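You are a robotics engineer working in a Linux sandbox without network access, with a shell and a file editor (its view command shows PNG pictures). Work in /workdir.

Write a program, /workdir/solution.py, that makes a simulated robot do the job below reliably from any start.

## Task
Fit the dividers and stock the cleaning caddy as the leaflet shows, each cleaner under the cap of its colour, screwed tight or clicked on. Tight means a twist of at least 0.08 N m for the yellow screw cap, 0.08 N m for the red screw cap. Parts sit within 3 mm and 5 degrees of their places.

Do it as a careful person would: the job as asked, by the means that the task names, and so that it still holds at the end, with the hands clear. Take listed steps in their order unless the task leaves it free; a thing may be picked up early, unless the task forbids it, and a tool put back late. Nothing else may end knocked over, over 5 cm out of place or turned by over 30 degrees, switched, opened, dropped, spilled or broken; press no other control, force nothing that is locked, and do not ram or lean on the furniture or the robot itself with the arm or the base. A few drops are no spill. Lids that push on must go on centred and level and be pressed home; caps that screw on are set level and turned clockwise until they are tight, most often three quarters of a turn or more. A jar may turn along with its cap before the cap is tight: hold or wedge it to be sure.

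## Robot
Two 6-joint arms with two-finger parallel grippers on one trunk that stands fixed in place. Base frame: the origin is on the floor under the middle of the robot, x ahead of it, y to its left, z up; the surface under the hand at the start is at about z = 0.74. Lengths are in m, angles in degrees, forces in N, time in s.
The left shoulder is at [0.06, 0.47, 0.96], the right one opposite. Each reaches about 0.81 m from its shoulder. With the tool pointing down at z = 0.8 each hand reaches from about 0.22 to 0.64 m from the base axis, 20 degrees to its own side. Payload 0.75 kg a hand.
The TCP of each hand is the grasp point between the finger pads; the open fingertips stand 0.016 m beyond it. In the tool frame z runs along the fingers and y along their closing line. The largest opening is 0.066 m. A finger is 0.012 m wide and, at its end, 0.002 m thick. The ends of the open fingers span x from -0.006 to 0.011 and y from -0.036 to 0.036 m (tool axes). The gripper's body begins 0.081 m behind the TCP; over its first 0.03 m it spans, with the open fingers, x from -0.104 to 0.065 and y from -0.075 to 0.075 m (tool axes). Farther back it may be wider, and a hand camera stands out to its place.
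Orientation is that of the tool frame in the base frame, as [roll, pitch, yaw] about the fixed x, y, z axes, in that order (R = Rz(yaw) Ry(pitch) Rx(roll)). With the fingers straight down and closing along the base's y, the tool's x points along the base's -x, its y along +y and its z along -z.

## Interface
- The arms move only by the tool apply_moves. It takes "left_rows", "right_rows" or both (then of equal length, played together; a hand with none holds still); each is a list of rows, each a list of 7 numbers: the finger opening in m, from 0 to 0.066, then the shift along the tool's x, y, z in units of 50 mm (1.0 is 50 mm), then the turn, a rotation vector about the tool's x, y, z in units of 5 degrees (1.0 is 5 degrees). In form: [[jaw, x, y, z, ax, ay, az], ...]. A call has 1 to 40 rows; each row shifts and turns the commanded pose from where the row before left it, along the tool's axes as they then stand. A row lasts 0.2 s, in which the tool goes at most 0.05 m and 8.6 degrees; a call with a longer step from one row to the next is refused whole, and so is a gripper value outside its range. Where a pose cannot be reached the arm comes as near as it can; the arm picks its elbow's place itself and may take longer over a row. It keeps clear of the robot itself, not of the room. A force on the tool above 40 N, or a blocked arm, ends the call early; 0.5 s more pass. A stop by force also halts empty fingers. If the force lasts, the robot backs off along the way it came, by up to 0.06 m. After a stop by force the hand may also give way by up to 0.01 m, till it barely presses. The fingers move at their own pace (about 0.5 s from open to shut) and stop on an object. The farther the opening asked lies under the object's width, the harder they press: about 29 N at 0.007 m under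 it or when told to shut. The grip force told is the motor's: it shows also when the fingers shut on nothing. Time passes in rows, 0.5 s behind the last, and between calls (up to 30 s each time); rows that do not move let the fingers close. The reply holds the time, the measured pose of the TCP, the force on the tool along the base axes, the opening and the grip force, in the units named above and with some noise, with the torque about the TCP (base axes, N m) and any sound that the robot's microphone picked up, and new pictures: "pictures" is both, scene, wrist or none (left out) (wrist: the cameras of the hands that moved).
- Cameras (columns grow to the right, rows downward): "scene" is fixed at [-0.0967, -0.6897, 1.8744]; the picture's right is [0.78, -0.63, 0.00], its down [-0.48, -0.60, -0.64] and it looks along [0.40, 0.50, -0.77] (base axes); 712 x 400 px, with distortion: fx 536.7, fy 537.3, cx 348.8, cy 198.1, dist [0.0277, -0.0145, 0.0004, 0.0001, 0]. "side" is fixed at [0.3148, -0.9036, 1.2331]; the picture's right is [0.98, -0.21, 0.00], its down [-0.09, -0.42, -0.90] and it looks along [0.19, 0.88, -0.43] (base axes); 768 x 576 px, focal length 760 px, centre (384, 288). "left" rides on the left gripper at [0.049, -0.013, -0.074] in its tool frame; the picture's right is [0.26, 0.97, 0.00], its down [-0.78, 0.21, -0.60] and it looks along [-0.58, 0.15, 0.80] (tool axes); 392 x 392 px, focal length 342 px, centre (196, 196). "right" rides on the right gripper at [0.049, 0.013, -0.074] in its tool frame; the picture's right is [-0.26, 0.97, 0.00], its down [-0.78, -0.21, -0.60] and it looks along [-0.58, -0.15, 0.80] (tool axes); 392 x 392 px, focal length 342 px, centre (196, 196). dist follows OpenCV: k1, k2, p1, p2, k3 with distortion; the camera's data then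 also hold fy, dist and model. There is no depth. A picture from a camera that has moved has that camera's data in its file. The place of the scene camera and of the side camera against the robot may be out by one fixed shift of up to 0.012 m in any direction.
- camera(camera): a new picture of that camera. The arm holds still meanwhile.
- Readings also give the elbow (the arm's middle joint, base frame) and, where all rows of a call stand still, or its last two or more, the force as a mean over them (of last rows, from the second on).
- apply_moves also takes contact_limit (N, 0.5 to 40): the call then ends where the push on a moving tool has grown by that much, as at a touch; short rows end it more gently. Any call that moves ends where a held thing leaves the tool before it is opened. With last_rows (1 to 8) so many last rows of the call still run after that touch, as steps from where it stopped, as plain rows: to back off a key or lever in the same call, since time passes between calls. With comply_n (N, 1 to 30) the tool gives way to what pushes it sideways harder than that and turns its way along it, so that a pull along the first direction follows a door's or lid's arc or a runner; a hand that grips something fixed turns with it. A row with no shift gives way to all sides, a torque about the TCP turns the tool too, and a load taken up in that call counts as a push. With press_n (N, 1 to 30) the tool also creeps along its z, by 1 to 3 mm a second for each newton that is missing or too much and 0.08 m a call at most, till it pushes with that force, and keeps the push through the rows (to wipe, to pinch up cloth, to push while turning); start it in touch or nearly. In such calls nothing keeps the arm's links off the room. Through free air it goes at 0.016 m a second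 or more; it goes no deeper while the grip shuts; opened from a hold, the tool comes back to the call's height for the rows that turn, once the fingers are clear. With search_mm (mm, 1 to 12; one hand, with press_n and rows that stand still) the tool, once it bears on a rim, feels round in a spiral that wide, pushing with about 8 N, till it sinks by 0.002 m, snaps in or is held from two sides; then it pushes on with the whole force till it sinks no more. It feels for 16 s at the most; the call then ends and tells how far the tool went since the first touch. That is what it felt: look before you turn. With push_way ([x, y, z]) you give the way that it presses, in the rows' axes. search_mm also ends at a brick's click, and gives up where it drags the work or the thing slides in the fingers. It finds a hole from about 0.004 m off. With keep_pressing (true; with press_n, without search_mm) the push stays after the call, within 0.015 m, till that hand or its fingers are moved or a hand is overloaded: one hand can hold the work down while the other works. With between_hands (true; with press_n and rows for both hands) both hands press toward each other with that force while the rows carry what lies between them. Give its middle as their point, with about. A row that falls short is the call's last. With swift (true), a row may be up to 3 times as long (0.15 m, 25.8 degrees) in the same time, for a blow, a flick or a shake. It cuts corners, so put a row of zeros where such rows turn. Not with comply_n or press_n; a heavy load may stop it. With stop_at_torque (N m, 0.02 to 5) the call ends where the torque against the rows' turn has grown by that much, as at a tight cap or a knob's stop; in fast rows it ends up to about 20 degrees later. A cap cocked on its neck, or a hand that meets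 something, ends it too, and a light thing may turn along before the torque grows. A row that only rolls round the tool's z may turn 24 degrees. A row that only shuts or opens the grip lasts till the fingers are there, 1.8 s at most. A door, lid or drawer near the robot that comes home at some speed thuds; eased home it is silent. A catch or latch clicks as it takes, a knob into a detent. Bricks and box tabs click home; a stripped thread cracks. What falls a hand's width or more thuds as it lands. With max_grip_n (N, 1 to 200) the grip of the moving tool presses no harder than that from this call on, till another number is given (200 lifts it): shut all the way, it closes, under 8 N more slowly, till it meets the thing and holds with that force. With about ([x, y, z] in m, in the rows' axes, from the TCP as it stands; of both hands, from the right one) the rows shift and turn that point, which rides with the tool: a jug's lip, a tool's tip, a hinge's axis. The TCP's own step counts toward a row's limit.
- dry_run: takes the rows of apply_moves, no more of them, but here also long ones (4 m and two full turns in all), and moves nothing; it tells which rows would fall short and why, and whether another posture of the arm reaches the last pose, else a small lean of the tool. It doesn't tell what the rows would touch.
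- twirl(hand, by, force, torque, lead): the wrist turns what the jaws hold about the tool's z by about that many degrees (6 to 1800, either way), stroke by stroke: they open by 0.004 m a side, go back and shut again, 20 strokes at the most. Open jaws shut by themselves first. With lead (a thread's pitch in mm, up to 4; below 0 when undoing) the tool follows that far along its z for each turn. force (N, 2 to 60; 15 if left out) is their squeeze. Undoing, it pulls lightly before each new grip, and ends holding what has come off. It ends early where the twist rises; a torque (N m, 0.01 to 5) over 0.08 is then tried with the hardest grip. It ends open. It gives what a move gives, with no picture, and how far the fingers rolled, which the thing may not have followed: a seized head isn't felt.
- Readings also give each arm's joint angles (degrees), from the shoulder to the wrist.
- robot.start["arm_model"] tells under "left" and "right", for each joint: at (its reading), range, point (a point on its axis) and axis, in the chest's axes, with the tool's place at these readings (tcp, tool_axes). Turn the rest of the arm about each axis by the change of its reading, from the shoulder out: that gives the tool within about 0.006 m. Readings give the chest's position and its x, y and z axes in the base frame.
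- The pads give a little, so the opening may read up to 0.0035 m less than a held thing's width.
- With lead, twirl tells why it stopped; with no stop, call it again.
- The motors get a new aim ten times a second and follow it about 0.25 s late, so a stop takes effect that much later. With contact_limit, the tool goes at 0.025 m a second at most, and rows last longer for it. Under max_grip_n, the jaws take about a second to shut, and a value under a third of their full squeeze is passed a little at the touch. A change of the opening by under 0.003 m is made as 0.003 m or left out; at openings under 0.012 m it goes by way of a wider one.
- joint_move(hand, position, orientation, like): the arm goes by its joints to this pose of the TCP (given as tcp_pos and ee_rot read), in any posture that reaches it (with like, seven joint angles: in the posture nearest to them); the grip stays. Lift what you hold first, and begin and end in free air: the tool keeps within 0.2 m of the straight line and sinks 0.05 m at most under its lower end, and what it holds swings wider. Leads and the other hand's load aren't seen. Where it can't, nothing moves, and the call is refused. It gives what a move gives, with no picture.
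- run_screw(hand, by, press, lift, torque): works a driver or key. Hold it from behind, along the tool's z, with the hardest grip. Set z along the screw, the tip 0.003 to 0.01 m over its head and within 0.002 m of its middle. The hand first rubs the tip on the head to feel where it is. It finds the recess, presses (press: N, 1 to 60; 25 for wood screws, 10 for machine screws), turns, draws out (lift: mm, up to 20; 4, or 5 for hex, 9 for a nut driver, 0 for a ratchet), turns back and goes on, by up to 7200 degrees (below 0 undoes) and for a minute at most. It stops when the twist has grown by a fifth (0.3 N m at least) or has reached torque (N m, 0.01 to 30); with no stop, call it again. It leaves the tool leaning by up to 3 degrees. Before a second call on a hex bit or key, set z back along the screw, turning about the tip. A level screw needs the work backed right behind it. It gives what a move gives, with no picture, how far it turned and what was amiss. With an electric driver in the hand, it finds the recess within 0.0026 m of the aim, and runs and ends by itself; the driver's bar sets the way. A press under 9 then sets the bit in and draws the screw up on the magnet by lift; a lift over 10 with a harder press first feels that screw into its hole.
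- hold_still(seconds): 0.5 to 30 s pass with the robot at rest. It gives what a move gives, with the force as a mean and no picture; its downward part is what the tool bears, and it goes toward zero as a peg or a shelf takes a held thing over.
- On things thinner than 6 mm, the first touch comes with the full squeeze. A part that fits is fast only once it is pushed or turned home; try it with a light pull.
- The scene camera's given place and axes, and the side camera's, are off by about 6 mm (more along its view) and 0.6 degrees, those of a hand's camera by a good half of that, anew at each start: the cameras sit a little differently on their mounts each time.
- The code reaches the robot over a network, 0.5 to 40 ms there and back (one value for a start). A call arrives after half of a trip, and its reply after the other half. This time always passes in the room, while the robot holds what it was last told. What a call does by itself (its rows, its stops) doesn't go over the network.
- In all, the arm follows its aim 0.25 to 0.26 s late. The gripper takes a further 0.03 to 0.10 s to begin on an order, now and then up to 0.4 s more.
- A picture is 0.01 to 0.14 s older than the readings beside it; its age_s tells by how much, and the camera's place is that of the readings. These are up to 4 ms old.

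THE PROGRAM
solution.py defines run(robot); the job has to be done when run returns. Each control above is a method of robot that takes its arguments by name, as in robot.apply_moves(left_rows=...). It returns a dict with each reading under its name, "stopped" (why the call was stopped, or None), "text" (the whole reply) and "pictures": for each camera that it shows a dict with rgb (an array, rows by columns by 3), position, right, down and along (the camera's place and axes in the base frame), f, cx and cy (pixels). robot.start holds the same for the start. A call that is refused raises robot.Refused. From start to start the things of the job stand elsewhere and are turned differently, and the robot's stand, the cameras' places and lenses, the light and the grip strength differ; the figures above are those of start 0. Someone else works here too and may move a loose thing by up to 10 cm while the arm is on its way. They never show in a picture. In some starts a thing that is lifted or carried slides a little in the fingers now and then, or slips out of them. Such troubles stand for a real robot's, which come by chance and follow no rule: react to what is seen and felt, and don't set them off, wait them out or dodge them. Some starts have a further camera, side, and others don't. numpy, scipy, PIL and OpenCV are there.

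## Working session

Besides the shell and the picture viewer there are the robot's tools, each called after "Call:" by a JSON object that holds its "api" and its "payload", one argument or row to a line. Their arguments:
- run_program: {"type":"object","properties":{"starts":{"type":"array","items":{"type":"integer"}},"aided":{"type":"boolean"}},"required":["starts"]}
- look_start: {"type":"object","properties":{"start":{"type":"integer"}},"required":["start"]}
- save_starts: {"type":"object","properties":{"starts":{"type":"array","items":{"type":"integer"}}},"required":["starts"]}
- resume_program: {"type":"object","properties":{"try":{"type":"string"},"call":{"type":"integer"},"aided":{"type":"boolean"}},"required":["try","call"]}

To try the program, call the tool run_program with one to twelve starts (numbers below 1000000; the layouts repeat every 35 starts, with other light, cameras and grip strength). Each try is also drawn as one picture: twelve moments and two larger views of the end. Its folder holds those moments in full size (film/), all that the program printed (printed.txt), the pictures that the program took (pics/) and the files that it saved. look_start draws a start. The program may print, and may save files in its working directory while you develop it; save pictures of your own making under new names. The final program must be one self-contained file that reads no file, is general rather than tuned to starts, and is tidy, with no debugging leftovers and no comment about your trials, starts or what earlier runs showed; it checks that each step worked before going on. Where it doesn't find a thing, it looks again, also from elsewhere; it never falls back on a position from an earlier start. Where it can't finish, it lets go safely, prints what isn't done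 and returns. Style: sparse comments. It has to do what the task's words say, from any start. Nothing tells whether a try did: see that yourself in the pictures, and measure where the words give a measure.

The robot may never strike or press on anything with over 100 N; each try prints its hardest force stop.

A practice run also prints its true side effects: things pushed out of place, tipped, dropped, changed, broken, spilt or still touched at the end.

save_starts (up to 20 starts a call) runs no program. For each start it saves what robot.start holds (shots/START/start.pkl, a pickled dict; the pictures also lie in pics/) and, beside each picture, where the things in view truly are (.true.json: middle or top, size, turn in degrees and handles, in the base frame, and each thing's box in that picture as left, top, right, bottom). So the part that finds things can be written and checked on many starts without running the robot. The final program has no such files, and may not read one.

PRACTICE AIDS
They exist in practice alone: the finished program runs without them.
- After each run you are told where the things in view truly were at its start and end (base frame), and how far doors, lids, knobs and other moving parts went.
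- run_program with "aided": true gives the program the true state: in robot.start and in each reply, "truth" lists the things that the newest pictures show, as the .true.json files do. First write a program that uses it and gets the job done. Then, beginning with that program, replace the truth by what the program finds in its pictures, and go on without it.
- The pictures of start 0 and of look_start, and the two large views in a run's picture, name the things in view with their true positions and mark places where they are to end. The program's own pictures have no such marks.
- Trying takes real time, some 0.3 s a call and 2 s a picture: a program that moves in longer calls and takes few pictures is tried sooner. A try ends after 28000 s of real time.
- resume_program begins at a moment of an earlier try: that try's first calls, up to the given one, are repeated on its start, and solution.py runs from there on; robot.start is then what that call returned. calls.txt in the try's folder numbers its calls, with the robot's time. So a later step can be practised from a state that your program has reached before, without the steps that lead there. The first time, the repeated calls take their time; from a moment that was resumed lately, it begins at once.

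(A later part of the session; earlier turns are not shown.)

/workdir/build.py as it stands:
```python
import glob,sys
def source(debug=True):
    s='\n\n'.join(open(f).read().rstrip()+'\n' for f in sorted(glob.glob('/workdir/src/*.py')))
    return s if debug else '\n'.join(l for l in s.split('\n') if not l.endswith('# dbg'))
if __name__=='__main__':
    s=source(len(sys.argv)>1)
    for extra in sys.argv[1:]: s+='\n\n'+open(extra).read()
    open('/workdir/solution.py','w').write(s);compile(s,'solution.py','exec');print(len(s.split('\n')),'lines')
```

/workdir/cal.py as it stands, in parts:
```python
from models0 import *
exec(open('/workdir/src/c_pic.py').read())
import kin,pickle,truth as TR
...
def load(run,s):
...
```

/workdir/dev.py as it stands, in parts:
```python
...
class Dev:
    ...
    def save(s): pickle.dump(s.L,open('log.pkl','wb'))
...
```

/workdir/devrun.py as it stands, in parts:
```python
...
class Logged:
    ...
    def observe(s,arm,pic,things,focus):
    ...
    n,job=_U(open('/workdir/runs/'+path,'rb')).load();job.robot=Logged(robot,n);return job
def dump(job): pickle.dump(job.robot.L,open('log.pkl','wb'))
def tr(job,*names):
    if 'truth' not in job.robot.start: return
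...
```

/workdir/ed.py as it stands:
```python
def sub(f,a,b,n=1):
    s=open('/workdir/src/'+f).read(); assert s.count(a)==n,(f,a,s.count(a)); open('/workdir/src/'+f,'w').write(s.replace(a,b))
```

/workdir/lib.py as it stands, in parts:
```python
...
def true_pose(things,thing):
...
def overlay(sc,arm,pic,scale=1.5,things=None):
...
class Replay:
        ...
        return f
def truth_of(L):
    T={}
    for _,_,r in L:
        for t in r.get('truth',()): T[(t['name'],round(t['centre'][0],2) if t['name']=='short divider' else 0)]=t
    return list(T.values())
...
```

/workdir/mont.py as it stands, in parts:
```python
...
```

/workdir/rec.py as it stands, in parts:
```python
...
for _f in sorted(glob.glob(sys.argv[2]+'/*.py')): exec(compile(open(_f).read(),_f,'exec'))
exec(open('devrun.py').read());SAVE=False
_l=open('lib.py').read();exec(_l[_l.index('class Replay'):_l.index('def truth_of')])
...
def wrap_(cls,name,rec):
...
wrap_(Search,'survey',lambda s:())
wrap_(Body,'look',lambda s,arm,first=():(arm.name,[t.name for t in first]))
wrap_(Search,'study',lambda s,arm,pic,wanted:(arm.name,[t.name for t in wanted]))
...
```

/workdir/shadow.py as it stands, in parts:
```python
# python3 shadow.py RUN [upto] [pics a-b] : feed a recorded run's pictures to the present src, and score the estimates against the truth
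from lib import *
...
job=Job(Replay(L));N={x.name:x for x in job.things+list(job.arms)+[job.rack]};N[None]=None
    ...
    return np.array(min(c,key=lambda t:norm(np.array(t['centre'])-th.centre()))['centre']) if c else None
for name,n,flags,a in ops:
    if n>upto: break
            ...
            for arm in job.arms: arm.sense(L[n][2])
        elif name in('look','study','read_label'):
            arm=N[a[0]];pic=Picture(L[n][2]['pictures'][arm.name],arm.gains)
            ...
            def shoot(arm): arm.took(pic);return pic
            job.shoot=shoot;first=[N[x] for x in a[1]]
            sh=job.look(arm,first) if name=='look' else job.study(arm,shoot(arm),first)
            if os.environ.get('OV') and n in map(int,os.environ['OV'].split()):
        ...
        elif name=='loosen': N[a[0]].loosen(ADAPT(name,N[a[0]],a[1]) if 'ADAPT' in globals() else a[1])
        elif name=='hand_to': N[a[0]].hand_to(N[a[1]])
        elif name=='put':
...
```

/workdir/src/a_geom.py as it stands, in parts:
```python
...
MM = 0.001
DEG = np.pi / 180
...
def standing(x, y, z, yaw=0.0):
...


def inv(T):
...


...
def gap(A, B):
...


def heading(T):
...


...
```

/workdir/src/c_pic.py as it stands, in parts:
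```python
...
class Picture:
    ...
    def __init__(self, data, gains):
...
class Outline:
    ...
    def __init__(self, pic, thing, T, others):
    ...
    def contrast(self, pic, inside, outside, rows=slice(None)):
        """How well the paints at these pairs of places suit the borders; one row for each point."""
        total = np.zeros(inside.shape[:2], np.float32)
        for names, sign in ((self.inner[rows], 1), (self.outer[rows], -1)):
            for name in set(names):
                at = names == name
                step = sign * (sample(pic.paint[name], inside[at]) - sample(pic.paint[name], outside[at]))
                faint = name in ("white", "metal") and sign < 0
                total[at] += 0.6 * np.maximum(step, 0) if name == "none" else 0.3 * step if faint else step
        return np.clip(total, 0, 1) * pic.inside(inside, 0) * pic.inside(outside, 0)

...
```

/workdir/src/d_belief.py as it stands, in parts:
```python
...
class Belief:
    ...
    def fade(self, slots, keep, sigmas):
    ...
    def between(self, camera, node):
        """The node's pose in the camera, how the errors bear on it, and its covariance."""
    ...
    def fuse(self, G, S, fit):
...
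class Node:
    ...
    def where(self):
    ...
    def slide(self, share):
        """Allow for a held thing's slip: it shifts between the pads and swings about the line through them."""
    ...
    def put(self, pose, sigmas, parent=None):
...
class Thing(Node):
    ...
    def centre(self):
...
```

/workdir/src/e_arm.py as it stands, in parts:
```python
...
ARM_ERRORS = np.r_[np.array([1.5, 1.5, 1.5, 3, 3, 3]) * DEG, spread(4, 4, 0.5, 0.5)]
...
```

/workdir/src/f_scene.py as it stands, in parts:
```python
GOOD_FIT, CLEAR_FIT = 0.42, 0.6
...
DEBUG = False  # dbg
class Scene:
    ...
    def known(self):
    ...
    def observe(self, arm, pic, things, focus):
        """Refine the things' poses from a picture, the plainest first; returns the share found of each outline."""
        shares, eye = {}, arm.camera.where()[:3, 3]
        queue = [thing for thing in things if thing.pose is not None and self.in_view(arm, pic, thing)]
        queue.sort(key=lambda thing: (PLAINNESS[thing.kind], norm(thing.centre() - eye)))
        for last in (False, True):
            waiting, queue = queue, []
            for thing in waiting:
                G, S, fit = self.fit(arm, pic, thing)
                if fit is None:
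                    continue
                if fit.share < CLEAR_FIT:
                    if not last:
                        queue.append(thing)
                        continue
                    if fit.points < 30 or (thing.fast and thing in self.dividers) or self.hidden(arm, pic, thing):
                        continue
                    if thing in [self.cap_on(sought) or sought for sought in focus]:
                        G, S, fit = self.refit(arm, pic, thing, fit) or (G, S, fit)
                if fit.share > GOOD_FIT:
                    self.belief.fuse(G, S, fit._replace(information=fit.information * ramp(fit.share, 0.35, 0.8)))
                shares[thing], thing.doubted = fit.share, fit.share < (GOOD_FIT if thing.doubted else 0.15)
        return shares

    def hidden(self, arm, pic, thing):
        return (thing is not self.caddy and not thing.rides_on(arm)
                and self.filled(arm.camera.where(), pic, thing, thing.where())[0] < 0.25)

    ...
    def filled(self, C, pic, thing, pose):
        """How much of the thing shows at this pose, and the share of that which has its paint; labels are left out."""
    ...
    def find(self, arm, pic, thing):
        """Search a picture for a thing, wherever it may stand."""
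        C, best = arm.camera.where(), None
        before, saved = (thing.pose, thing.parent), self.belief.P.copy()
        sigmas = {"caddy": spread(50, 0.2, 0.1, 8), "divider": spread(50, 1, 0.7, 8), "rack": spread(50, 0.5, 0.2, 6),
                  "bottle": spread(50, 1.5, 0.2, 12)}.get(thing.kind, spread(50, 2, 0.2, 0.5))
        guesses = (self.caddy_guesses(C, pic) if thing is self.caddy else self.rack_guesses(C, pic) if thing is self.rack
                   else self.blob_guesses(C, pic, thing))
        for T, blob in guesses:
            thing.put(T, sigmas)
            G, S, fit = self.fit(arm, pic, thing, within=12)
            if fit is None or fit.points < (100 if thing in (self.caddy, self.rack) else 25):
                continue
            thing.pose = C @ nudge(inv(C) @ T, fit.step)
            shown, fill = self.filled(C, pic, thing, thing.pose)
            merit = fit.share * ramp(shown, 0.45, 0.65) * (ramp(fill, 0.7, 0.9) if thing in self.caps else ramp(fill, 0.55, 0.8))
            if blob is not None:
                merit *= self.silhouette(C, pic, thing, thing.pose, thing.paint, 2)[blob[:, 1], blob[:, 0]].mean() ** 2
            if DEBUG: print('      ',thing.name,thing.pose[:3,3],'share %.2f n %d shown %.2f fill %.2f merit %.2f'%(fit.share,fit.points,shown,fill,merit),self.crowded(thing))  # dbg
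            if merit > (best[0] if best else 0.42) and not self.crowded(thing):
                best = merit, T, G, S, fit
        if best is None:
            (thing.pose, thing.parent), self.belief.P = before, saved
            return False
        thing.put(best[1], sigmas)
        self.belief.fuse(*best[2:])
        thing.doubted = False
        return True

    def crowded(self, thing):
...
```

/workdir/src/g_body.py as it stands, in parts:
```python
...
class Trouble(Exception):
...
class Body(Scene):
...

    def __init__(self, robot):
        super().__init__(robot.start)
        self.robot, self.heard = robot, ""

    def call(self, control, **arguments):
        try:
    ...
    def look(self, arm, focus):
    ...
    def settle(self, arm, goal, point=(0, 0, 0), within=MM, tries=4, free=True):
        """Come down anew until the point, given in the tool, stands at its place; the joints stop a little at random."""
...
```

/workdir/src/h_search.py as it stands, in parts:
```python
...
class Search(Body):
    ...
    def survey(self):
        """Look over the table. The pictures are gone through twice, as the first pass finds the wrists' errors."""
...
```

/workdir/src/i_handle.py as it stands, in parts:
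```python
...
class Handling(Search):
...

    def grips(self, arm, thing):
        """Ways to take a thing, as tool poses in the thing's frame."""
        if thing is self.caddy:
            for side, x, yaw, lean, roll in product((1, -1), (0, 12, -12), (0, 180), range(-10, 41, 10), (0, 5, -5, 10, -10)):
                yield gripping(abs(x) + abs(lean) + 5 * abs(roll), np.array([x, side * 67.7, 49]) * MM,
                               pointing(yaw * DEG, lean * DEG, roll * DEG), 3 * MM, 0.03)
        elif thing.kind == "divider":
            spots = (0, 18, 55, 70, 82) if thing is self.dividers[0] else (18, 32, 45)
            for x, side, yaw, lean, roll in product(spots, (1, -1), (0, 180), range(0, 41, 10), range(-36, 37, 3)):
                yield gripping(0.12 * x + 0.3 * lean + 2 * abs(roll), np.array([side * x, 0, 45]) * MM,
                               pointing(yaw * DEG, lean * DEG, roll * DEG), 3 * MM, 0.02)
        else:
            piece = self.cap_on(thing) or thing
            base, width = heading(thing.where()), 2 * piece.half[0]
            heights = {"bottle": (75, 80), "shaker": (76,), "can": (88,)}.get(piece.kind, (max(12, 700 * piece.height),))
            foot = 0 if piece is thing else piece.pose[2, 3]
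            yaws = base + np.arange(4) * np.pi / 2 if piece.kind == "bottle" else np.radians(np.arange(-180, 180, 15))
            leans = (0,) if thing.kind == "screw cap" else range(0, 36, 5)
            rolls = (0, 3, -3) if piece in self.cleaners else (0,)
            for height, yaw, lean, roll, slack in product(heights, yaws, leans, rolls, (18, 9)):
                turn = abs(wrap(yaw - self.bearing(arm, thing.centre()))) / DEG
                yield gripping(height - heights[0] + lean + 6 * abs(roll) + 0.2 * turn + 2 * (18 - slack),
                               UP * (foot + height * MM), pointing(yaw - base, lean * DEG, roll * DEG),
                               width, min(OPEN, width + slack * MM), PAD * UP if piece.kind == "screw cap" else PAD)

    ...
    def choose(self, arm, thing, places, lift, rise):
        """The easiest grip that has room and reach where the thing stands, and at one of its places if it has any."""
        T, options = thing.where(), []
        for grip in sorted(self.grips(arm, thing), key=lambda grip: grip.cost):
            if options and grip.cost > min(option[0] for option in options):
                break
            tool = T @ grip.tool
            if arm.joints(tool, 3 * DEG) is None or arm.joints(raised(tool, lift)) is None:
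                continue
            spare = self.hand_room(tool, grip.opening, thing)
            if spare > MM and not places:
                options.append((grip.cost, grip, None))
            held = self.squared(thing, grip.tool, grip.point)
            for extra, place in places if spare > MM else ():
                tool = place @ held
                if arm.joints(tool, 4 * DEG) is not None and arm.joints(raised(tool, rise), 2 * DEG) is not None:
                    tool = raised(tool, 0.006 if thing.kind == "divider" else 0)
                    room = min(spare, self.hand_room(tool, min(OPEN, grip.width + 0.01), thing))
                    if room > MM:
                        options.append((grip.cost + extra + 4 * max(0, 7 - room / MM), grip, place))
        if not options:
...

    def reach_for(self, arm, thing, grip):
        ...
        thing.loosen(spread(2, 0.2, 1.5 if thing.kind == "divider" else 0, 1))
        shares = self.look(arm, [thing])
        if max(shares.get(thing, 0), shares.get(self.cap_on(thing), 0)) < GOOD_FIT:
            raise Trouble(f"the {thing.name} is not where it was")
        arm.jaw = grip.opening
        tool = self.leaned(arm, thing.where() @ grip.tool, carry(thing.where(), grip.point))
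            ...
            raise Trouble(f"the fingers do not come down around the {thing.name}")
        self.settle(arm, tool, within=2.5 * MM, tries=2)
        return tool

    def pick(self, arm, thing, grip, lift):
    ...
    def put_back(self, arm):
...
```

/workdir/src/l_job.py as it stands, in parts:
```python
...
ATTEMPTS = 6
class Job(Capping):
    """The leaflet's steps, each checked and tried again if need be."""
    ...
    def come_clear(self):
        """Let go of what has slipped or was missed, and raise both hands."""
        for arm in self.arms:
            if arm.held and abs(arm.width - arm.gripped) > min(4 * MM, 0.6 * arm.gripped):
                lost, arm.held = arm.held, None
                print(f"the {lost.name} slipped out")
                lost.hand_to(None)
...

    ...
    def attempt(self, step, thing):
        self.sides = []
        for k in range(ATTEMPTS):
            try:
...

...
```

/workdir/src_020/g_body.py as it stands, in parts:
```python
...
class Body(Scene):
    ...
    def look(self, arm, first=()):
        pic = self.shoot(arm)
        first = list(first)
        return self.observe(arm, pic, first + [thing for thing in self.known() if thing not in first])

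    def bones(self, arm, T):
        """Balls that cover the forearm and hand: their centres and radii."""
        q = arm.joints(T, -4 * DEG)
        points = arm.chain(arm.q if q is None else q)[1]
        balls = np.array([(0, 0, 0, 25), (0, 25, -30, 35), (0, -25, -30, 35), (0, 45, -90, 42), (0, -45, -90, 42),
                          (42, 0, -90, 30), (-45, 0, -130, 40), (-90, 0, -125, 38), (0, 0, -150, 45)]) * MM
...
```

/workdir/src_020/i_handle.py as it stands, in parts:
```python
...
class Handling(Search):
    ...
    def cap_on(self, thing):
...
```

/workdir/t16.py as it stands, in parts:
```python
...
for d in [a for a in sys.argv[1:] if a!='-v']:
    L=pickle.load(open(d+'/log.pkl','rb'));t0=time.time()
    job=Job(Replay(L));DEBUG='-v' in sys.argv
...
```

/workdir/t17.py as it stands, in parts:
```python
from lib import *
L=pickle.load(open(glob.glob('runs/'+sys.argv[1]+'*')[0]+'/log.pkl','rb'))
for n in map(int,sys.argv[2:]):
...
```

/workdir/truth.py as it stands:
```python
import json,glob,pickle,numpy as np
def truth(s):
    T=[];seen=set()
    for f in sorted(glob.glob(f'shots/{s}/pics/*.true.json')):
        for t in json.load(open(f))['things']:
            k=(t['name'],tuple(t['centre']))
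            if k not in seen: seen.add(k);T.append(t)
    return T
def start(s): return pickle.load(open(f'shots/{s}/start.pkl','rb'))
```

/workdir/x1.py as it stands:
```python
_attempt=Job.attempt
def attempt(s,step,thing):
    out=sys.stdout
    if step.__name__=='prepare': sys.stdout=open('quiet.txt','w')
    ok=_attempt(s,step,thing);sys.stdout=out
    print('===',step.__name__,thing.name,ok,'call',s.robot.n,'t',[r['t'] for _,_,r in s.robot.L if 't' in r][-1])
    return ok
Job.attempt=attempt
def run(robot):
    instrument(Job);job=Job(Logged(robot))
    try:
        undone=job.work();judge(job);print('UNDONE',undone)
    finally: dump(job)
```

```bash
cd /workdir && python3 - <<'E'
from ed import sub
import re,glob
sub('c_pic.py','0.6 * np.maximum(step, 0) if name','0.6 * np.abs(step) if name')
sub('i_handle.py','''    def grips(self, arm, thing):''','''    def __init__(self, robot):
        super().__init__(robot)
        self.failed = []

    def grips(self, arm, thing):''')
sub('i_handle.py','''        T, options = thing.where(), []
        for grip in sorted(self.grips(arm, thing), key=lambda grip: grip.cost):
''','''        T, options, grips = thing.where(), [], list(self.grips(arm, thing))
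        for tool in self.failed:
            grips = [grip._replace(cost=grip.cost + 30 * (tool[:3, 0] @ grip.tool[:3, 0] > 0.75)) for grip in grips]
        for grip in sorted(grips, key=lambda grip: grip.cost):
''')
sub('i_handle.py','''        shares = self.look(arm, [thing])
        if max(shares.get(thing, 0), shares.get(self.cap_on(thing), 0)) < GOOD_FIT:
            raise Trouble(f"the {thing.name} is not where it was")
''','''        pic = self.shoot(arm)
        shares = self.observe(arm, pic, self.known(), [thing])
        seen = max(shares.get(thing, 0), shares.get(self.cap_on(thing), 0)) > GOOD_FIT
        if len(self.failed) > 1:  # in poor light its paint has to do
            seen = seen or self.filled(arm.camera.where(), pic, thing, thing.where())[1] > 0.7
        self.failed.append(grip.tool)
        if not seen:
            raise Trouble(f"the {thing.name} is not where it was")
''')
sub('i_handle.py','''        self.settle(arm, tool, within=2.5 * MM, tries=2)
        return tool''','''        self.settle(arm, tool, within=2.5 * MM, tries=2)
        self.failed.pop()
        return tool''')
sub('l_job.py','''        self.sides = []
        for k in range(ATTEMPTS)''','''        self.sides, self.failed = [], []
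        for k in range(ATTEMPTS)''')
s=open('devrun.py').read()
s=s.replace("def dump(job): pickle.dump(job.robot.L,open('log.pkl','wb'))","def dump(job):\n    for k in range(0,len(job.robot.L),60): pickle.dump(job.robot.L[k:k+60],open('log_%04d.pkl'%k,'wb'))")
open('devrun.py','w').write(s)
s=open('lib.py').read()
s=s.replace("def truth_of(L)","def load_log(d): return sum((pickle.load(open(f,'rb')) for f in sorted(glob.glob(d+'/log*.pkl'))),[])\ndef truth_of(L)")
open('lib.py','w').write(s)
for f in glob.glob('*.py'):
    s=open(f).read();t=s.replace("pickle.load(open(d+'/log.pkl','rb'))","load_log(d)").replace("pickle.load(open(glob.glob('runs/'+sys.argv[1]+'*')[0]+'/log.pkl','rb'))","load_log(glob.glob('runs/'+sys.argv[1]+'*')[0])")
    if t!=s: open(f,'w').write(t);print(f)
# recorder: record observe (top level) rather than look
s=open('rec.py').read()
s=s.replace("wrap_(Body,'look',lambda s,arm,first=():(arm.name,[t.name for t in first]))","wrap_(Scene,'observe',lambda s,arm,pic,things,first:(arm.name,[t.name for t in first]))\nwrap_(Node,'slide',lambda s,k:(s.name,k))")
open('rec.py','w').write(s)
s=open('shadow.py').read()
s=s.replace("name in('look','study'","name in('observe','study'").replace("if name=='look' else","if name=='observe' else").replace("        elif name=='hand_to'","        elif name=='slide': N[a[0]].slide(a[1])\n        elif name=='hand_to'")
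open('shadow.py','w').write(s)
E
sed -i "s/^for name,n,flags,a in ops:/for name,n,flags,a in ops:\n    if name=='look': name='observe'/" shadow.py
grep -l "log.pkl" *.py; OMP_NUM_THREADS=1 python3 shadow.py 027 | tail -1; head -9 v/shadow_027.txt; OMP_NUM_THREADS=1 python3 t16.py runs/009* runs/022* runs/024* runs/027* runs/014* runs/018* 2>&1 | cut -c1-200
```

```text
t16.py
t22.py
shadow.py
t23.py
t24.py
t19.py
rec.py
t17.py
cal.py
dev.py
solution.py
t10.py
t12.py
t13.py
t14.py
t15.py
t18.py
t20.py
t21.py
t25.py
t3.py
t7.py
t8.py
t9.py
refits 3 12s
   refit long divider 0.09 -> 0.62 [-18.12  28.16  13.62  -0.02   0.99  -0.89]
   refit long divider 0.00 -> 0.79 [-29.07 -15.92 -13.38   0.16   0.23   1.50]
15 r cacad:0.96 
24 l cacad:0.16 blcan:0.32 
26 l cacad:0.19 
31 l cacad:0.18 
32 r pucap:0.01 orcap:0.02 recap:0.00 cacad:0.49 
35 l sh1:0.78 lodiv:0.85 pusha:0.50 
   refit orange cap 0.00 -> 0.97 [-31.96  15.81   6.13  -0.26   0.19  -0.59]
runs/009_start1 missing [] label True off [] 6s
   refit long divider 0.59 -> 0.90 [ -1.32  -0.40  -0.22  -2.78  -1.84  -0.69]
runs/009_start2 missing [] label True off [] 7s
runs/009_start4 missing [] label True off [] 8s
runs/009_start5 missing [] label False off [] 6s
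runs/009_start7 missing [] label True off [] 7s
runs/009_start9 missing [] label True off [] 6s
   refit blue can 0.36 -> 0.68 [ -9.54   5.32   3.24  -0.47   0.57  -0.54]
   refit blue can 0.36 -> 0.64 [ -9.22   5.58   3.42  -0.43   0.54  -0.56]
runs/022_start11 missing [] label True off [] 6s
runs/022_start15 missing [] label True off [] 8s
   refit caddy 0.36 -> 0.99 [ -6.33   2.38   2.86   0.25   2.28  -3.52]
runs/022_start25 missing [] label True off [] 6s
runs/024_start25 missing [] label False off [] 7s
   refit long divider 0.09 -> 0.62 [-18.12  28.16  13.62  -0.02   0.99  -0.89]
   refit long divider 0.00 -> 0.79 [-29.07 -15.92 -13.38   0.16   0.23   1.50]
runs/027_start43 missing [] label True off [('caddy', [23.0, -1.0, 0.0]), ('long divider', [-4.0, -6.0, 1.0]), ('short divider 1', [-4.0, -3.0, -0.0])] 7s
runs/014_start2 missing [] label True off [] 7s
runs/018_start4 missing [] label True off [('green shaker', [-19.0, -1.0, 3.0])] 8s
```

```bash
cd /workdir && cat > t26.py <<'E'
# python3 t26.py RUNDIR : survey replay with overlays of every study
from lib import *
from PIL import ImageDraw
L=load_log(sys.argv[1]);job=Job(Replay(L));DEBUG='-v' in sys.argv;ims=[]
T=truth_of(L[:13])
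_st=Job.study
def study(s,arm,pic,wanted):
    sh=_st(s,arm,pic,wanted)
    print(len(ims),arm.name[0],' '.join(f"{t.name[:2]}{t.name.split()[-1][:3]}:{v:.2f}" for t,v in sh.items()),'\n      err',arm.errors[:6]/DEG,arm.errors[6:12]/U,arm.errors[12:]/U, 'caddy',(s.caddy.centre()-true_pose(T,s.caddy)['centre'])/MM if s.caddy.pose is not None else None)
    im=overlay(s,arm,pic,1.0);ImageDraw.Draw(im).text((3,3),str(len(ims)),fill=(255,0,0));ims.append(np.array(im));return sh
Job.study=study
job.survey()
for k in (0,1): Image.fromarray(np.vstack([np.hstack(ims[8*k+j:8*k+8:2]) for j in (0,1)])).save(f'v/m{k}.png')
E
OMP_NUM_THREADS=1 python3 t26.py runs/027_start43
```

```text
0 l sh2:0.87 sh1:1.00 lodiv:0.88 yecap:1.00 blcap:1.00 orcap:1.00 grcap:1.00 pucap:1.00 recap:1.00 
      err [ -0.46   0.12   0.08  -3.80   0.30  -0.63] [ -0.13  -0.16  -0.03   0.08  -0.06   0.05] [ -0.01  -0.02  -0.00   0.04  -0.03   0.01] caddy None
1 r yebot:1.00 blcan:1.00 orcan:1.00 grsha:1.00 pusha:1.00 rebot:1.00 
      err [  0.67   0.04   0.17  -2.29  -0.57  -2.73] [ -0.27  -0.15  -0.40  -0.05  -0.01   0.07] [ -0.03  -0.02  -0.05  -0.01  -0.01   0.02] caddy None
2 l yecap:0.89 orcap:0.97 recap:0.96 pucap:0.95 grcap:0.97 blcap:0.97 sh2:0.84 lodiv:0.71 
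      err [  0.01   0.66  -0.79  -3.46   0.68   1.20] [ -0.01   0.00   1.16   0.14   0.02  -0.00] [  0.22   0.25   0.24   0.08   0.03   0.05] caddy None
3 r yebot:0.76 rebot:0.93 blcan:0.68 orcan:0.87 grsha:0.88 pusha:0.88 
      err [  0.79   0.19   0.19  -1.94  -0.58  -0.71] [ -0.21  -0.08   0.18  -0.03  -0.06   0.09] [  0.25  -0.20   0.16   0.06   0.08   0.04] caddy None
4 l pucap:0.90 orcap:0.95 blcap:0.97 grcap:0.89 yecap:0.84 sh2:0.89 lodiv:0.70 
      err [  0.10   0.66  -0.72  -3.35   0.54   1.44] [ -0.01   0.05   1.06   0.17  -0.02  -0.01] [ -0.21   0.13  -0.14   0.01   0.02   0.08] caddy None
5 r blcap:1.00 blcan:0.62 pusha:0.80 sh2:0.82 lodiv:0.84 cacad:1.00 
      err [  0.84  -0.05   0.45  -1.81  -0.71  -0.62] [  0.27   1.52  -0.13  -0.14  -0.03   0.09] [  0.29  -0.44  -0.29   0.09  -0.01  -0.06] caddy [ -0.27   2.07   0.17]
6 l recap:1.00 orcap:1.00 grcap:0.73 blcap:0.96 cacad:0.63 sh2:0.82 sh1:0.80 lodiv:0.87 
      err [  0.76   0.59  -0.57  -3.25   0.38   1.49] [ -0.61  -0.23   0.43   0.04  -0.02  -0.08] [  0.02  -0.06  -0.14  -0.00  -0.02   0.09] caddy [ -0.55   1.64   0.18]
7 r pucap:1.00 cacad:0.86 lodiv:0.80 
      err [  0.73  -0.22   0.57  -1.75  -0.63  -0.82] [  0.90   1.16  -0.66  -0.19  -0.06   0.08] [  0.53  -0.41   0.00  -0.01   0.00  -0.05] caddy [ -0.73   1.12   0.19]
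8 l sh2:0.87 sh1:1.00 lodiv:0.80 yecap:1.00 blcap:1.00 orcap:1.00 grcap:1.00 pucap:1.00 recap:1.00 
      err [  0.48   0.57  -0.48  -3.99   0.37  -0.45] [  0.06   0.07  -0.01   0.01  -0.00  -0.05] [  0.01   0.01  -0.00   0.00  -0.00  -0.02] caddy None
9 r yebot:1.00 blcan:1.00 orcan:1.00 grsha:1.00 pusha:1.00 rebot:1.00 
      err [ -0.52  -0.26   0.66  -1.71  -0.45   1.56] [ -0.20   0.01  -0.05  -0.01  -0.01  -0.06] [ -0.02   0.00  -0.01  -0.00  -0.00  -0.02] caddy None
10 l yecap:0.89 orcap:0.97 recap:0.96 pucap:0.95 grcap:0.94 blcap:0.97 sh2:0.84 lodiv:0.70 
      err [  0.90   0.93  -1.09  -3.65   0.79   1.25] [  0.20   0.18   0.93   0.05   0.03  -0.10] [  0.14   0.18   0.23   0.04   0.03   0.03] caddy None
11 r yebot:0.74 rebot:0.95 blcan:0.65 orcan:0.88 grsha:0.83 pusha:0.93 
      err [ -1.30  -0.08   0.45  -1.93  -0.38  -0.11] [ -0.32   0.14  -0.13   0.03  -0.03  -0.14] [ -0.46  -0.37   0.10   0.06   0.01  -0.05] caddy None
12 l pucap:0.90 orcap:0.95 blcap:0.97 grcap:0.89 yecap:0.84 sh2:0.89 lodiv:0.70 
      err [  0.86   0.84  -0.91  -3.45   0.63   1.48] [  0.21   0.19   0.77   0.14  -0.03  -0.09] [ -0.22   0.20  -0.27  -0.01   0.02   0.05] caddy None
   refit long divider 0.09 -> 0.62 [-18.12  28.16  13.62  -0.02   0.99  -0.89]
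13 r rebot:1.00 blcan:0.67 sh1:0.83 lodiv:0.62 cacad:1.00 
      err [ -1.31   0.17   0.26  -1.87  -0.49  -0.41] [  1.27   2.77   0.30  -0.06  -0.03  -0.14] [  0.35   0.04  -0.03   0.03  -0.02  -0.00] caddy [ 15.72 -16.27   0.16]
   refit long divider 0.00 -> 0.79 [-29.07 -15.92 -13.38   0.16   0.23   1.50]
14 l recap:1.00 orcap:1.00 grcap:0.80 blcap:0.93 sh2:0.82 sh1:0.80 cacad:0.05 lodiv:0.79 
      err [  2.74   0.49  -0.51  -3.27   0.35   1.54] [ -0.92  -1.15   0.50   0.38  -0.17  -0.30] [ -0.04  -0.23   0.27   0.05  -0.07   0.08] caddy [ 15.46 -17.14   0.16]
15 r cacad:0.88 
      err [ -1.49   0.07   0.35  -1.79  -0.42  -0.67] [  1.37   2.39  -0.06  -0.14  -0.09  -0.16] [  0.43  -0.06   0.08  -0.04  -0.02   0.00] caddy [ 15.08 -17.89   0.15]
```

View /workdir/v/m1.png

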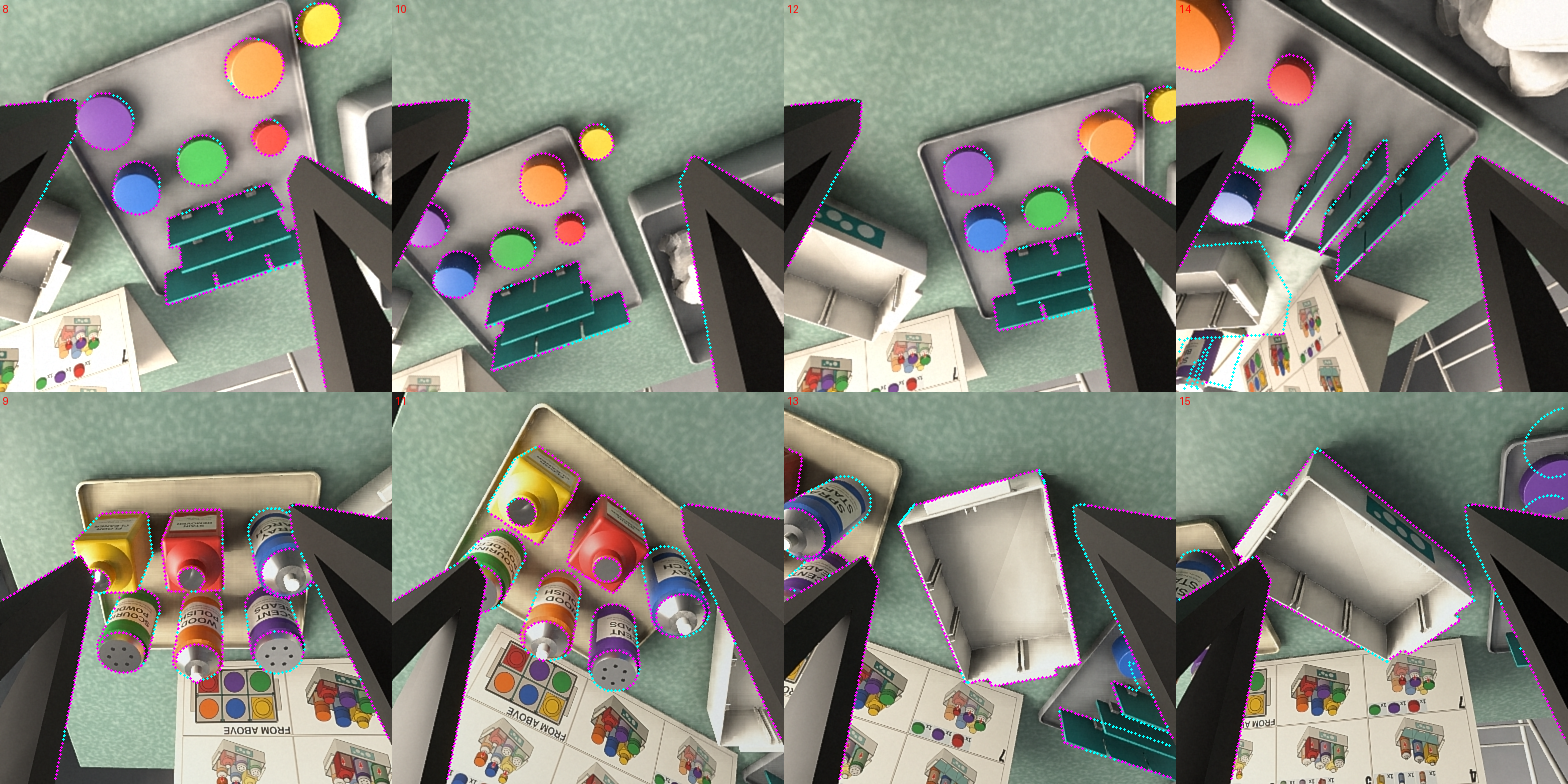

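```bash
cd /workdir && python3 - <<'E'
from ed import sub
sub('f_scene.py','''                best = merit, T, G, S, fit
        if best is None:
            (thing.pose, thing.parent), self.belief.P = before, saved
            return False
        thing.put(best[1], sigmas)
        self.belief.fuse(*best[2:])
        thing.doubted = False
        return True
''','''                best = merit, T[2, 3], thing.pose, fit
        if best is None:
            (thing.pose, thing.parent), self.belief.P = before, saved
            return False
        # start anew from the fitted place, so that the guess's own error is not laid to the arm
        _, foot, found, fit = best
        sight = found[:3, 3] - C[:3, 3]
        thing.put(standing(*C[:3, 3] + sight * (foot - C[2, 3]) / sight[2], heading(found)), sigmas)
        T, G, S = self.belief.between(arm.camera, thing)
        self.belief.fuse(G, S, fit._replace(step=gap(T, inv(C) @ found)))
        thing.doubted = False
        return True
''')
sub('f_scene.py','''                G, S, fit = self.fit(arm, pic, thing)
                if fit is None:
                    continue
                if fit.share < CLEAR_FIT:''','''                G, S, fit = self.fit(arm, pic, thing)
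                if fit is None or self.mistakable(arm, thing, S):
                    continue
                if fit.share < CLEAR_FIT:''')
sub('f_scene.py','''    def hidden(self, arm, pic, thing):''','''    def mistakable(self, arm, thing, S):
        """Whether a divider's place is so uncertain that its neighbour could be taken for it."""
        across = arm.camera.where()[:3, :3].T @ thing.where()[:3, 1]
        return thing in self.dividers and across @ S[:3, :3] @ across > 0.011 ** 2

    def hidden(self, arm, pic, thing):''')
E
OMP_NUM_THREADS=1 python3 t26.py runs/027_start43 | grep -v "^[0-9]"; OMP_NUM_THREADS=1 python3 t16.py runs/009* runs/022* runs/024* runs/027* runs/014* runs/018* 2>&1 | cut -c1-200
```

```text
      err [ -0.29   0.16   0.05  -3.84   0.15  -0.91] [ -0.12  -0.19  -0.07   0.10  -0.06   0.03] [ -0.01  -0.02  -0.01   0.04  -0.03   0.01] caddy None
      err [  0.20   0.12   0.08  -1.85  -0.34   0.37] [ -0.04   0.07  -0.22  -0.06  -0.00   0.02] [ -0.00   0.01  -0.02  -0.02  -0.01   0.00] caddy None
      err [  0.09   0.68  -0.79  -3.45   0.59   1.14] [ -0.00  -0.08   1.04   0.14   0.00  -0.01] [  0.28   0.22   0.20   0.08   0.04   0.07] caddy None
      err [ -0.64   0.24  -0.01  -1.87  -0.29  -0.49] [ -0.12   0.27  -0.35  -0.05  -0.06  -0.07] [ -0.22  -0.20   0.03   0.06  -0.00  -0.00] caddy None
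      err [  0.23   0.67  -0.71  -3.34   0.48   1.38] [  0.02  -0.02   0.95   0.16  -0.03  -0.03] [ -0.22   0.14  -0.07   0.02   0.01   0.08] caddy None
      err [ -0.63   0.06   0.24  -1.83  -0.41  -0.66] [ -0.08   0.24  -0.51  -0.11  -0.07  -0.07] [  0.07  -0.26  -0.27   0.05  -0.02  -0.09] caddy [  8.82 -12.74   0.16]
      err [  0.68   0.58  -0.53  -3.29   0.26   1.54] [  0.16  -3.14   1.01   0.26  -0.11  -0.08] [  0.08  -0.23   0.04   0.04  -0.02   0.08] caddy [  2.63  -1.08   0.15]
      err [  0.55   0.09   0.16  -1.74  -0.27  -0.89] [  0.37   2.18  -1.13  -0.18  -0.17   0.06] [  0.20  -0.30  -0.06  -0.01  -0.08  -0.00] caddy [  0.07   0.58   0.18]
      err [  0.03   0.56  -0.46  -3.72   0.40   1.62] [  0.03  -0.04  -0.05   0.02  -0.00  -0.00] [  0.00  -0.00  -0.01   0.00  -0.00  -0.00] caddy None
      err [  0.03   0.11   0.18  -2.06  -0.39  -0.83] [ -0.01  -0.00  -0.06  -0.01   0.00   0.00] [ -0.00  -0.00  -0.01  -0.00  -0.00   0.00] caddy None
      err [  0.02   0.85  -0.93  -3.61   0.70   1.46] [  0.03   0.01   0.99   0.04   0.02  -0.00] [ -0.03   0.11   0.27   0.02   0.04   0.02] caddy None
      err [ -0.25   0.23   0.11  -1.95  -0.37  -0.76] [ -0.03   0.07   0.03  -0.02  -0.05  -0.03] [ -0.02  -0.20   0.16   0.07   0.01  -0.00] caddy None
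      err [  0.01   0.80  -0.81  -3.46   0.55   1.60] [  0.04   0.04   0.85   0.12  -0.02  -0.00] [ -0.12   0.11  -0.27  -0.01   0.03   0.05] caddy None
      err [ -0.15   0.11   0.28  -1.86  -0.46  -0.66] [ -0.00   0.03  -0.10  -0.09  -0.05  -0.02] [ -0.01  -0.30  -0.20   0.05  -0.01  -0.10] caddy [  5.77  -8.88   0.16]
      err [  0.75   0.66  -0.61  -3.35   0.33   1.67] [ -0.24  -2.50   0.91   0.27  -0.11  -0.08] [ -0.10  -0.07   0.16   0.01  -0.04   0.05] caddy [  1.60   0.79   0.15]
      err [  0.68   0.12   0.26  -1.78  -0.39  -0.84] [  0.93   1.86  -0.38  -0.16  -0.13   0.08] [  0.32  -0.31  -0.09  -0.01  -0.04  -0.03] caddy [ -0.08   1.05   0.16]
runs/009_start1 missing [] label True off [] 6s
   refit long divider 0.48 -> 0.91 [ -1.58  -1.19  -0.45  -2.38  -2.01  -0.55]
runs/009_start2 missing [] label True off [] 8s
runs/009_start4 missing [] label True off [] 8s
runs/009_start5 missing [] label False off [] 6s
runs/009_start7 missing [] label True off [] 7s
runs/009_start9 missing [] label True off [] 6s
   refit blue can 0.36 -> 0.64 [ -9.25   5.69   3.42  -0.42   0.50  -0.48]
   refit blue can 0.36 -> 0.64 [ -9.39   5.46   3.37  -0.43   0.49  -0.46]
runs/022_start11 missing [] label True off [] 6s
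runs/022_start15 missing [] label True off [] 8s
runs/022_start25 missing [] label False off [] 6s
runs/024_start25 missing [] label False off [] 6s
runs/027_start43 missing [] label True off [] 8s
   refit long divider 0.48 -> 0.92 [ -1.31  -1.21  -0.49  -2.35  -2.03  -0.68]
runs/014_start2 missing [] label True off [] 8s
runs/018_start4 missing [] label True off [] 9s
```

```bash
cd /workdir && python3 - <<'E'
from ed import sub
sub('l_job.py','''        for arm in self.arms:
            if arm.held and afresh:
                self.put_back(arm)
''','''        for arm in self.arms if afresh else ():
            if arm.held:
                self.put_back(arm)
            self.belief.fade(arm.slots[:12], 1, ARM_ERRORS / 3)
''')
E
python3 build.py devrun.py x1.py && cp -r src src_028
```

```text
2108 lines
```

Call:
{"api": "run_program", "payload": {
  "starts": [43],
  "aided": true
}}

```text
start 43: the program ran to its end; ended at 519 s after 431 calls; force stops 0; side effects: none; picture: runs/028_start43/film.png
truly, at the start (base frame, m): cleaning caddy middle [0.505, -0.108, 0.771], turned -140.0 degrees; long divider middle [0.668, 0.17, 0.772], turned -90.0 degrees; short divider middle [0.628, 0.17, 0.772], turned -90.0 degrees; short divider middle [0.588, 0.17, 0.772], turned -90.0 degrees; yellow bottle middle [0.492, -0.455, 0.8], turned -90.0 degrees; blue can middle [0.492, -0.295, 0.807], turned -90.0 degrees; orange can middle [0.588, -0.375, 0.807], turned -90.0 degrees; green shaker middle [0.588, -0.455, 0.792], turned -90.0 degrees; purple shaker middle [0.588, -0.295, 0.792], turned -90.0 degrees; red bottle middle [0.492, -0.375, 0.8], turned -90.0 degrees; yellow screw cap middle [0.434, 0.318, 0.749], turned 131.0 degrees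; blue spray cap middle [0.526, 0.092, 0.76], turned -90.0 degrees; orange spray cap middle [0.448, 0.248, 0.76], turned -90.0 degrees; green shaker lid middle [0.526, 0.17, 0.751], turned -90.0 degrees; purple shaker lid middle [0.448, 0.092, 0.751], turned -90.0 degrees; red screw cap middle [0.526, 0.248, 0.753], turned -90.0 degrees
truly, at the end (base frame, m): cleaning caddy middle [0.3, 0.03, 0.771], turned -90.0 degrees; long divider middle [0.331, 0.042, 0.788], turned -17.0 degrees; short divider middle [0.626, 0.172, 0.772], turned -90.0 degrees; short divider middle [0.586, 0.171, 0.772], turned -89.0 degrees; yellow bottle middle [0.492, -0.455, 0.8], turned -90.0 degrees; blue can middle [0.492, -0.295, 0.807], turned -90.0 degrees; orange can middle [0.588, -0.375, 0.807], turned -90.0 degrees; green shaker middle [0.588, -0.455, 0.792], turned -90.0 degrees; purple shaker middle [0.588, -0.295, 0.792], turned -90.0 degrees; red bottle middle [0.492, -0.375, 0.8], turned -90.0 degrees; yellow screw cap middle [0.434, 0.318, 0.749], turned 131.0 degrees; blue spray cap middle [0.521, 0.092, 0.76], turned -90.0 degrees; orange spray cap middle [0.446, 0.248, 0.76], turned -90.0 degrees; green shaker lid middle [0.523, 0.17, 0.751], turned -90.0 degrees; purple shaker lid middle [0.446, 0.091, 0.751], turned -90.0 degrees; red screw cap middle [0.522, 0.248, 0.753], turned -90.0 degrees
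 1.0]  
   [409] right sees blue_cap:0.97 green_cap:1.00 orange_cap:0.94 caddy:0.91 long_divid:0.10
[410] 502s 9  r [0.1871, -0.2623, 1.0196] w0.0659 g0.1 F[1.4, 1.5, 1.1]  
   [411] right sees red_bottle:0.95 blue_can:0.75 purple_sha:0.79 orange_can:1.00 green_shak:1.00 yellow_bot:0.53
[412] 504s 7  r [0.2216, -0.3741, 1.0185] w0.0659 g0.0 F[1.6, 1.0, 1.7]  
   [413] right sees yellow_bot:1.00 caddy:0.72 blue_can:0.61 long_divid:0.03
[414] 507s 11  r [0.2166, -0.3651, 1.0206] w0.0659 g0.1 F[2.0, 0.7, 0.5]  
   [415] right sees red_bottle:0.84 yellow_bot:0.69 orange_can:0.79 green_shak:0.89
[416] 509s 7  r [0.1908, -0.4755, 1.0182] w0.0659 g0.2 F[2.0, 0.9, 0.6]  
   [417] right sees yellow_bot:0.76 red_bottle:0.88 blue_can:0.77 green_shak:1.00 orange_can:0.92
trouble: the long divider cannot be found
      TRUE long divider [0.331, 0.042, 0.788] yaw=-17.0 tilt=97 foot_top_z=[0.744, 0.833]
=== fit_divider long divider False call 418 t 509.3
[419] 510s 1  l [0.2217, 0.3489, 1.0226] w0.0657 g0.1 F[-2.1, 1.4, -0.9]  
[420] 511s 3  l [0.2216, 0.3481, 1.0565] w0.0657 g0.1 F[1.0, -0.1, -1.5]  
        miss [ -0.10  -1.24   3.94  -0.32  -0.89   0.23] sag [ -0.18   0.05   0.86   0.03  -0.19  -0.29]
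[421] 512s joint_move  l [0.2212, 0.3483, 1.0566] w0.0657 g0.0 F[-0.1, 0.6, 0.4]  
[422] 513s 1  l [0.2212, 0.3483, 1.0566] w0.0657 g0.1 F[-0.6, 0.1, -0.9]  
[423] 514s 1  r [0.1906, -0.4756, 1.0184] w0.0659 g0.1 F[1.7, -0.2, 1.1]  
[424] 515s 3  r [0.1929, -0.4768, 1.0483] w0.0659 g0.1 F[-1.9, 0.9, -1.9]  
        miss [  1.95  -1.11  -0.12   0.10   0.66   0.36] sag [  0.55  -0.27   0.86  -0.02  -0.32   0.55]
[425] 515s joint_move  r [0.1929, -0.4773, 1.0485] w0.0659 g0.0 F[0.0, -0.1, 0.8]  
[426] 516s 1  r [0.1929, -0.4773, 1.0485] w0.0659 g0.1 F[0.3, 1.5, 0.4]  
[427] 518s 6  l [0.3018, 0.3242, 0.9979] w0.0657 g0.1 F[-2.3, 0.8, -0.8]  
[428] 519s 5  r [0.2969, -0.3331, 0.9984] w0.0659 g0.2 F[-2.3, -0.7, -1.2]  
JUDGE caddy [0.3, 0.03, 0.771] -90.0 est [  0.30   0.03   0.77] -89.60284422303096
JUDGE  long divider       [-12.00  31.00  48.00] yaw 73 tilt 97 foot 4
UNDONE ['fit the long divider', 'fit the short divider 1', 'fit the short divider 2', 'stock the yellow bottle', 'stock the blue can', 'stock the orange can', 'stock the green shaker', 'stock the purple shaker', 'stock the red bottle', 'close the yellow bottle', 'close the blue can', 'close the orange can', 'close the green shaker', 'close the purple shaker', 'close the red bottle', 'check the stocked caddy']
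```

```bash
cd /workdir; grep -n "trouble\|slipped" runs/028*/printed.txt | head; sed -n '/=== fetch_caddy/,/slipped/p' runs/028*/printed.txt | cut -c1-250 | head -90
```

```text
51:trouble: the long divider is not seen where it should be
53:the long divider slipped out
134:trouble: the long divider cannot be found
211:trouble: the long divider cannot be found
288:trouble: the long divider cannot be found
365:trouble: the long divider cannot be found
442:trouble: the long divider cannot be found
=== fetch_caddy caddy True call 32 t 44.9
grip long divider [ 70.00   0.00  45.00] cost 38 [167.66  19.68  85.90]
[33] 48s 6  l [0.2965, 0.3243, 1.0018] w0.0659 g0.0 F[-3.2, 1.5, -2.0]  
[34] 50s 11  l [0.6707, 0.2455, 0.8391] w0.0659 g0.0 F[-8.5, 2.4, -0.4]  
   [35] left sees purple_sha:0.74 short_divi:0.67 long_divid:0.84
[36] 52s 2  l [0.6685, 0.2441, 0.8239] w0.02 g0.0 F[11.1, -2.5, -1.3]  
        miss [ -0.15   0.25  -4.00  -0.31   0.68  -0.00] sag [  0.03   0.97  -0.90   0.60   0.65   0.01]
[37] 53s 3  l [0.6693, 0.2436, 0.8009] w0.02 g0.1 F[2.2, -0.9, 1.5]  
        miss [  0.36  -0.43  -0.01  -0.32   0.04  -0.16] sag [  0.03   1.04  -1.00   0.60   0.70  -0.07]
[38] 54s 1  l [0.6607, 0.2442, 0.7991] w0.0099 g0.6 F[9.4, -2.6, -2.7]  
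        miss [ -0.99   0.00  -0.09  -0.07   0.16   0.39] sag [  0.04   0.94  -0.81   0.60   0.61   0.19]
[39] 54s 1  l [0.6607, 0.2445, 0.7995] w0.0029 g33.3 F[6.0, -2.0, 0.2]  
[40] 56s 3  l [0.6603, 0.2426, 0.8395] w0.0018 g33.3 F[0.9, -0.4, -2.1]  
        miss [ -0.08  -1.75   0.01   0.15  -0.18  -0.36] sag [  0.04   0.98  -0.87   0.55   0.62   0.13]
[41] 59s 9  r [0.4112, -0.0464, 0.8924] w0.0659 g0.0 F[-5.5, -4.9, 0.1]  
   post az -36 dip 32 dist 0.25
[42] 63s 18  l [0.3281, 0.1262, 0.8833] w0.0095 g32.9 F[9.9, 3.8, -1.0]  
   [43] left sees purple_cap:0.98 red_bottle:0.81 caddy:0.89 blue_can:0.65 long_divid:0.06
   [44] right sees caddy:0.84 long_divid:0.01
trouble: the long divider is not seen where it should be
      TRUE long divider [0.367, 0.066, 0.855] yaw=-53.0 tilt=9 foot_top_z=[0.826, 0.884]
the long divider slipped out
```

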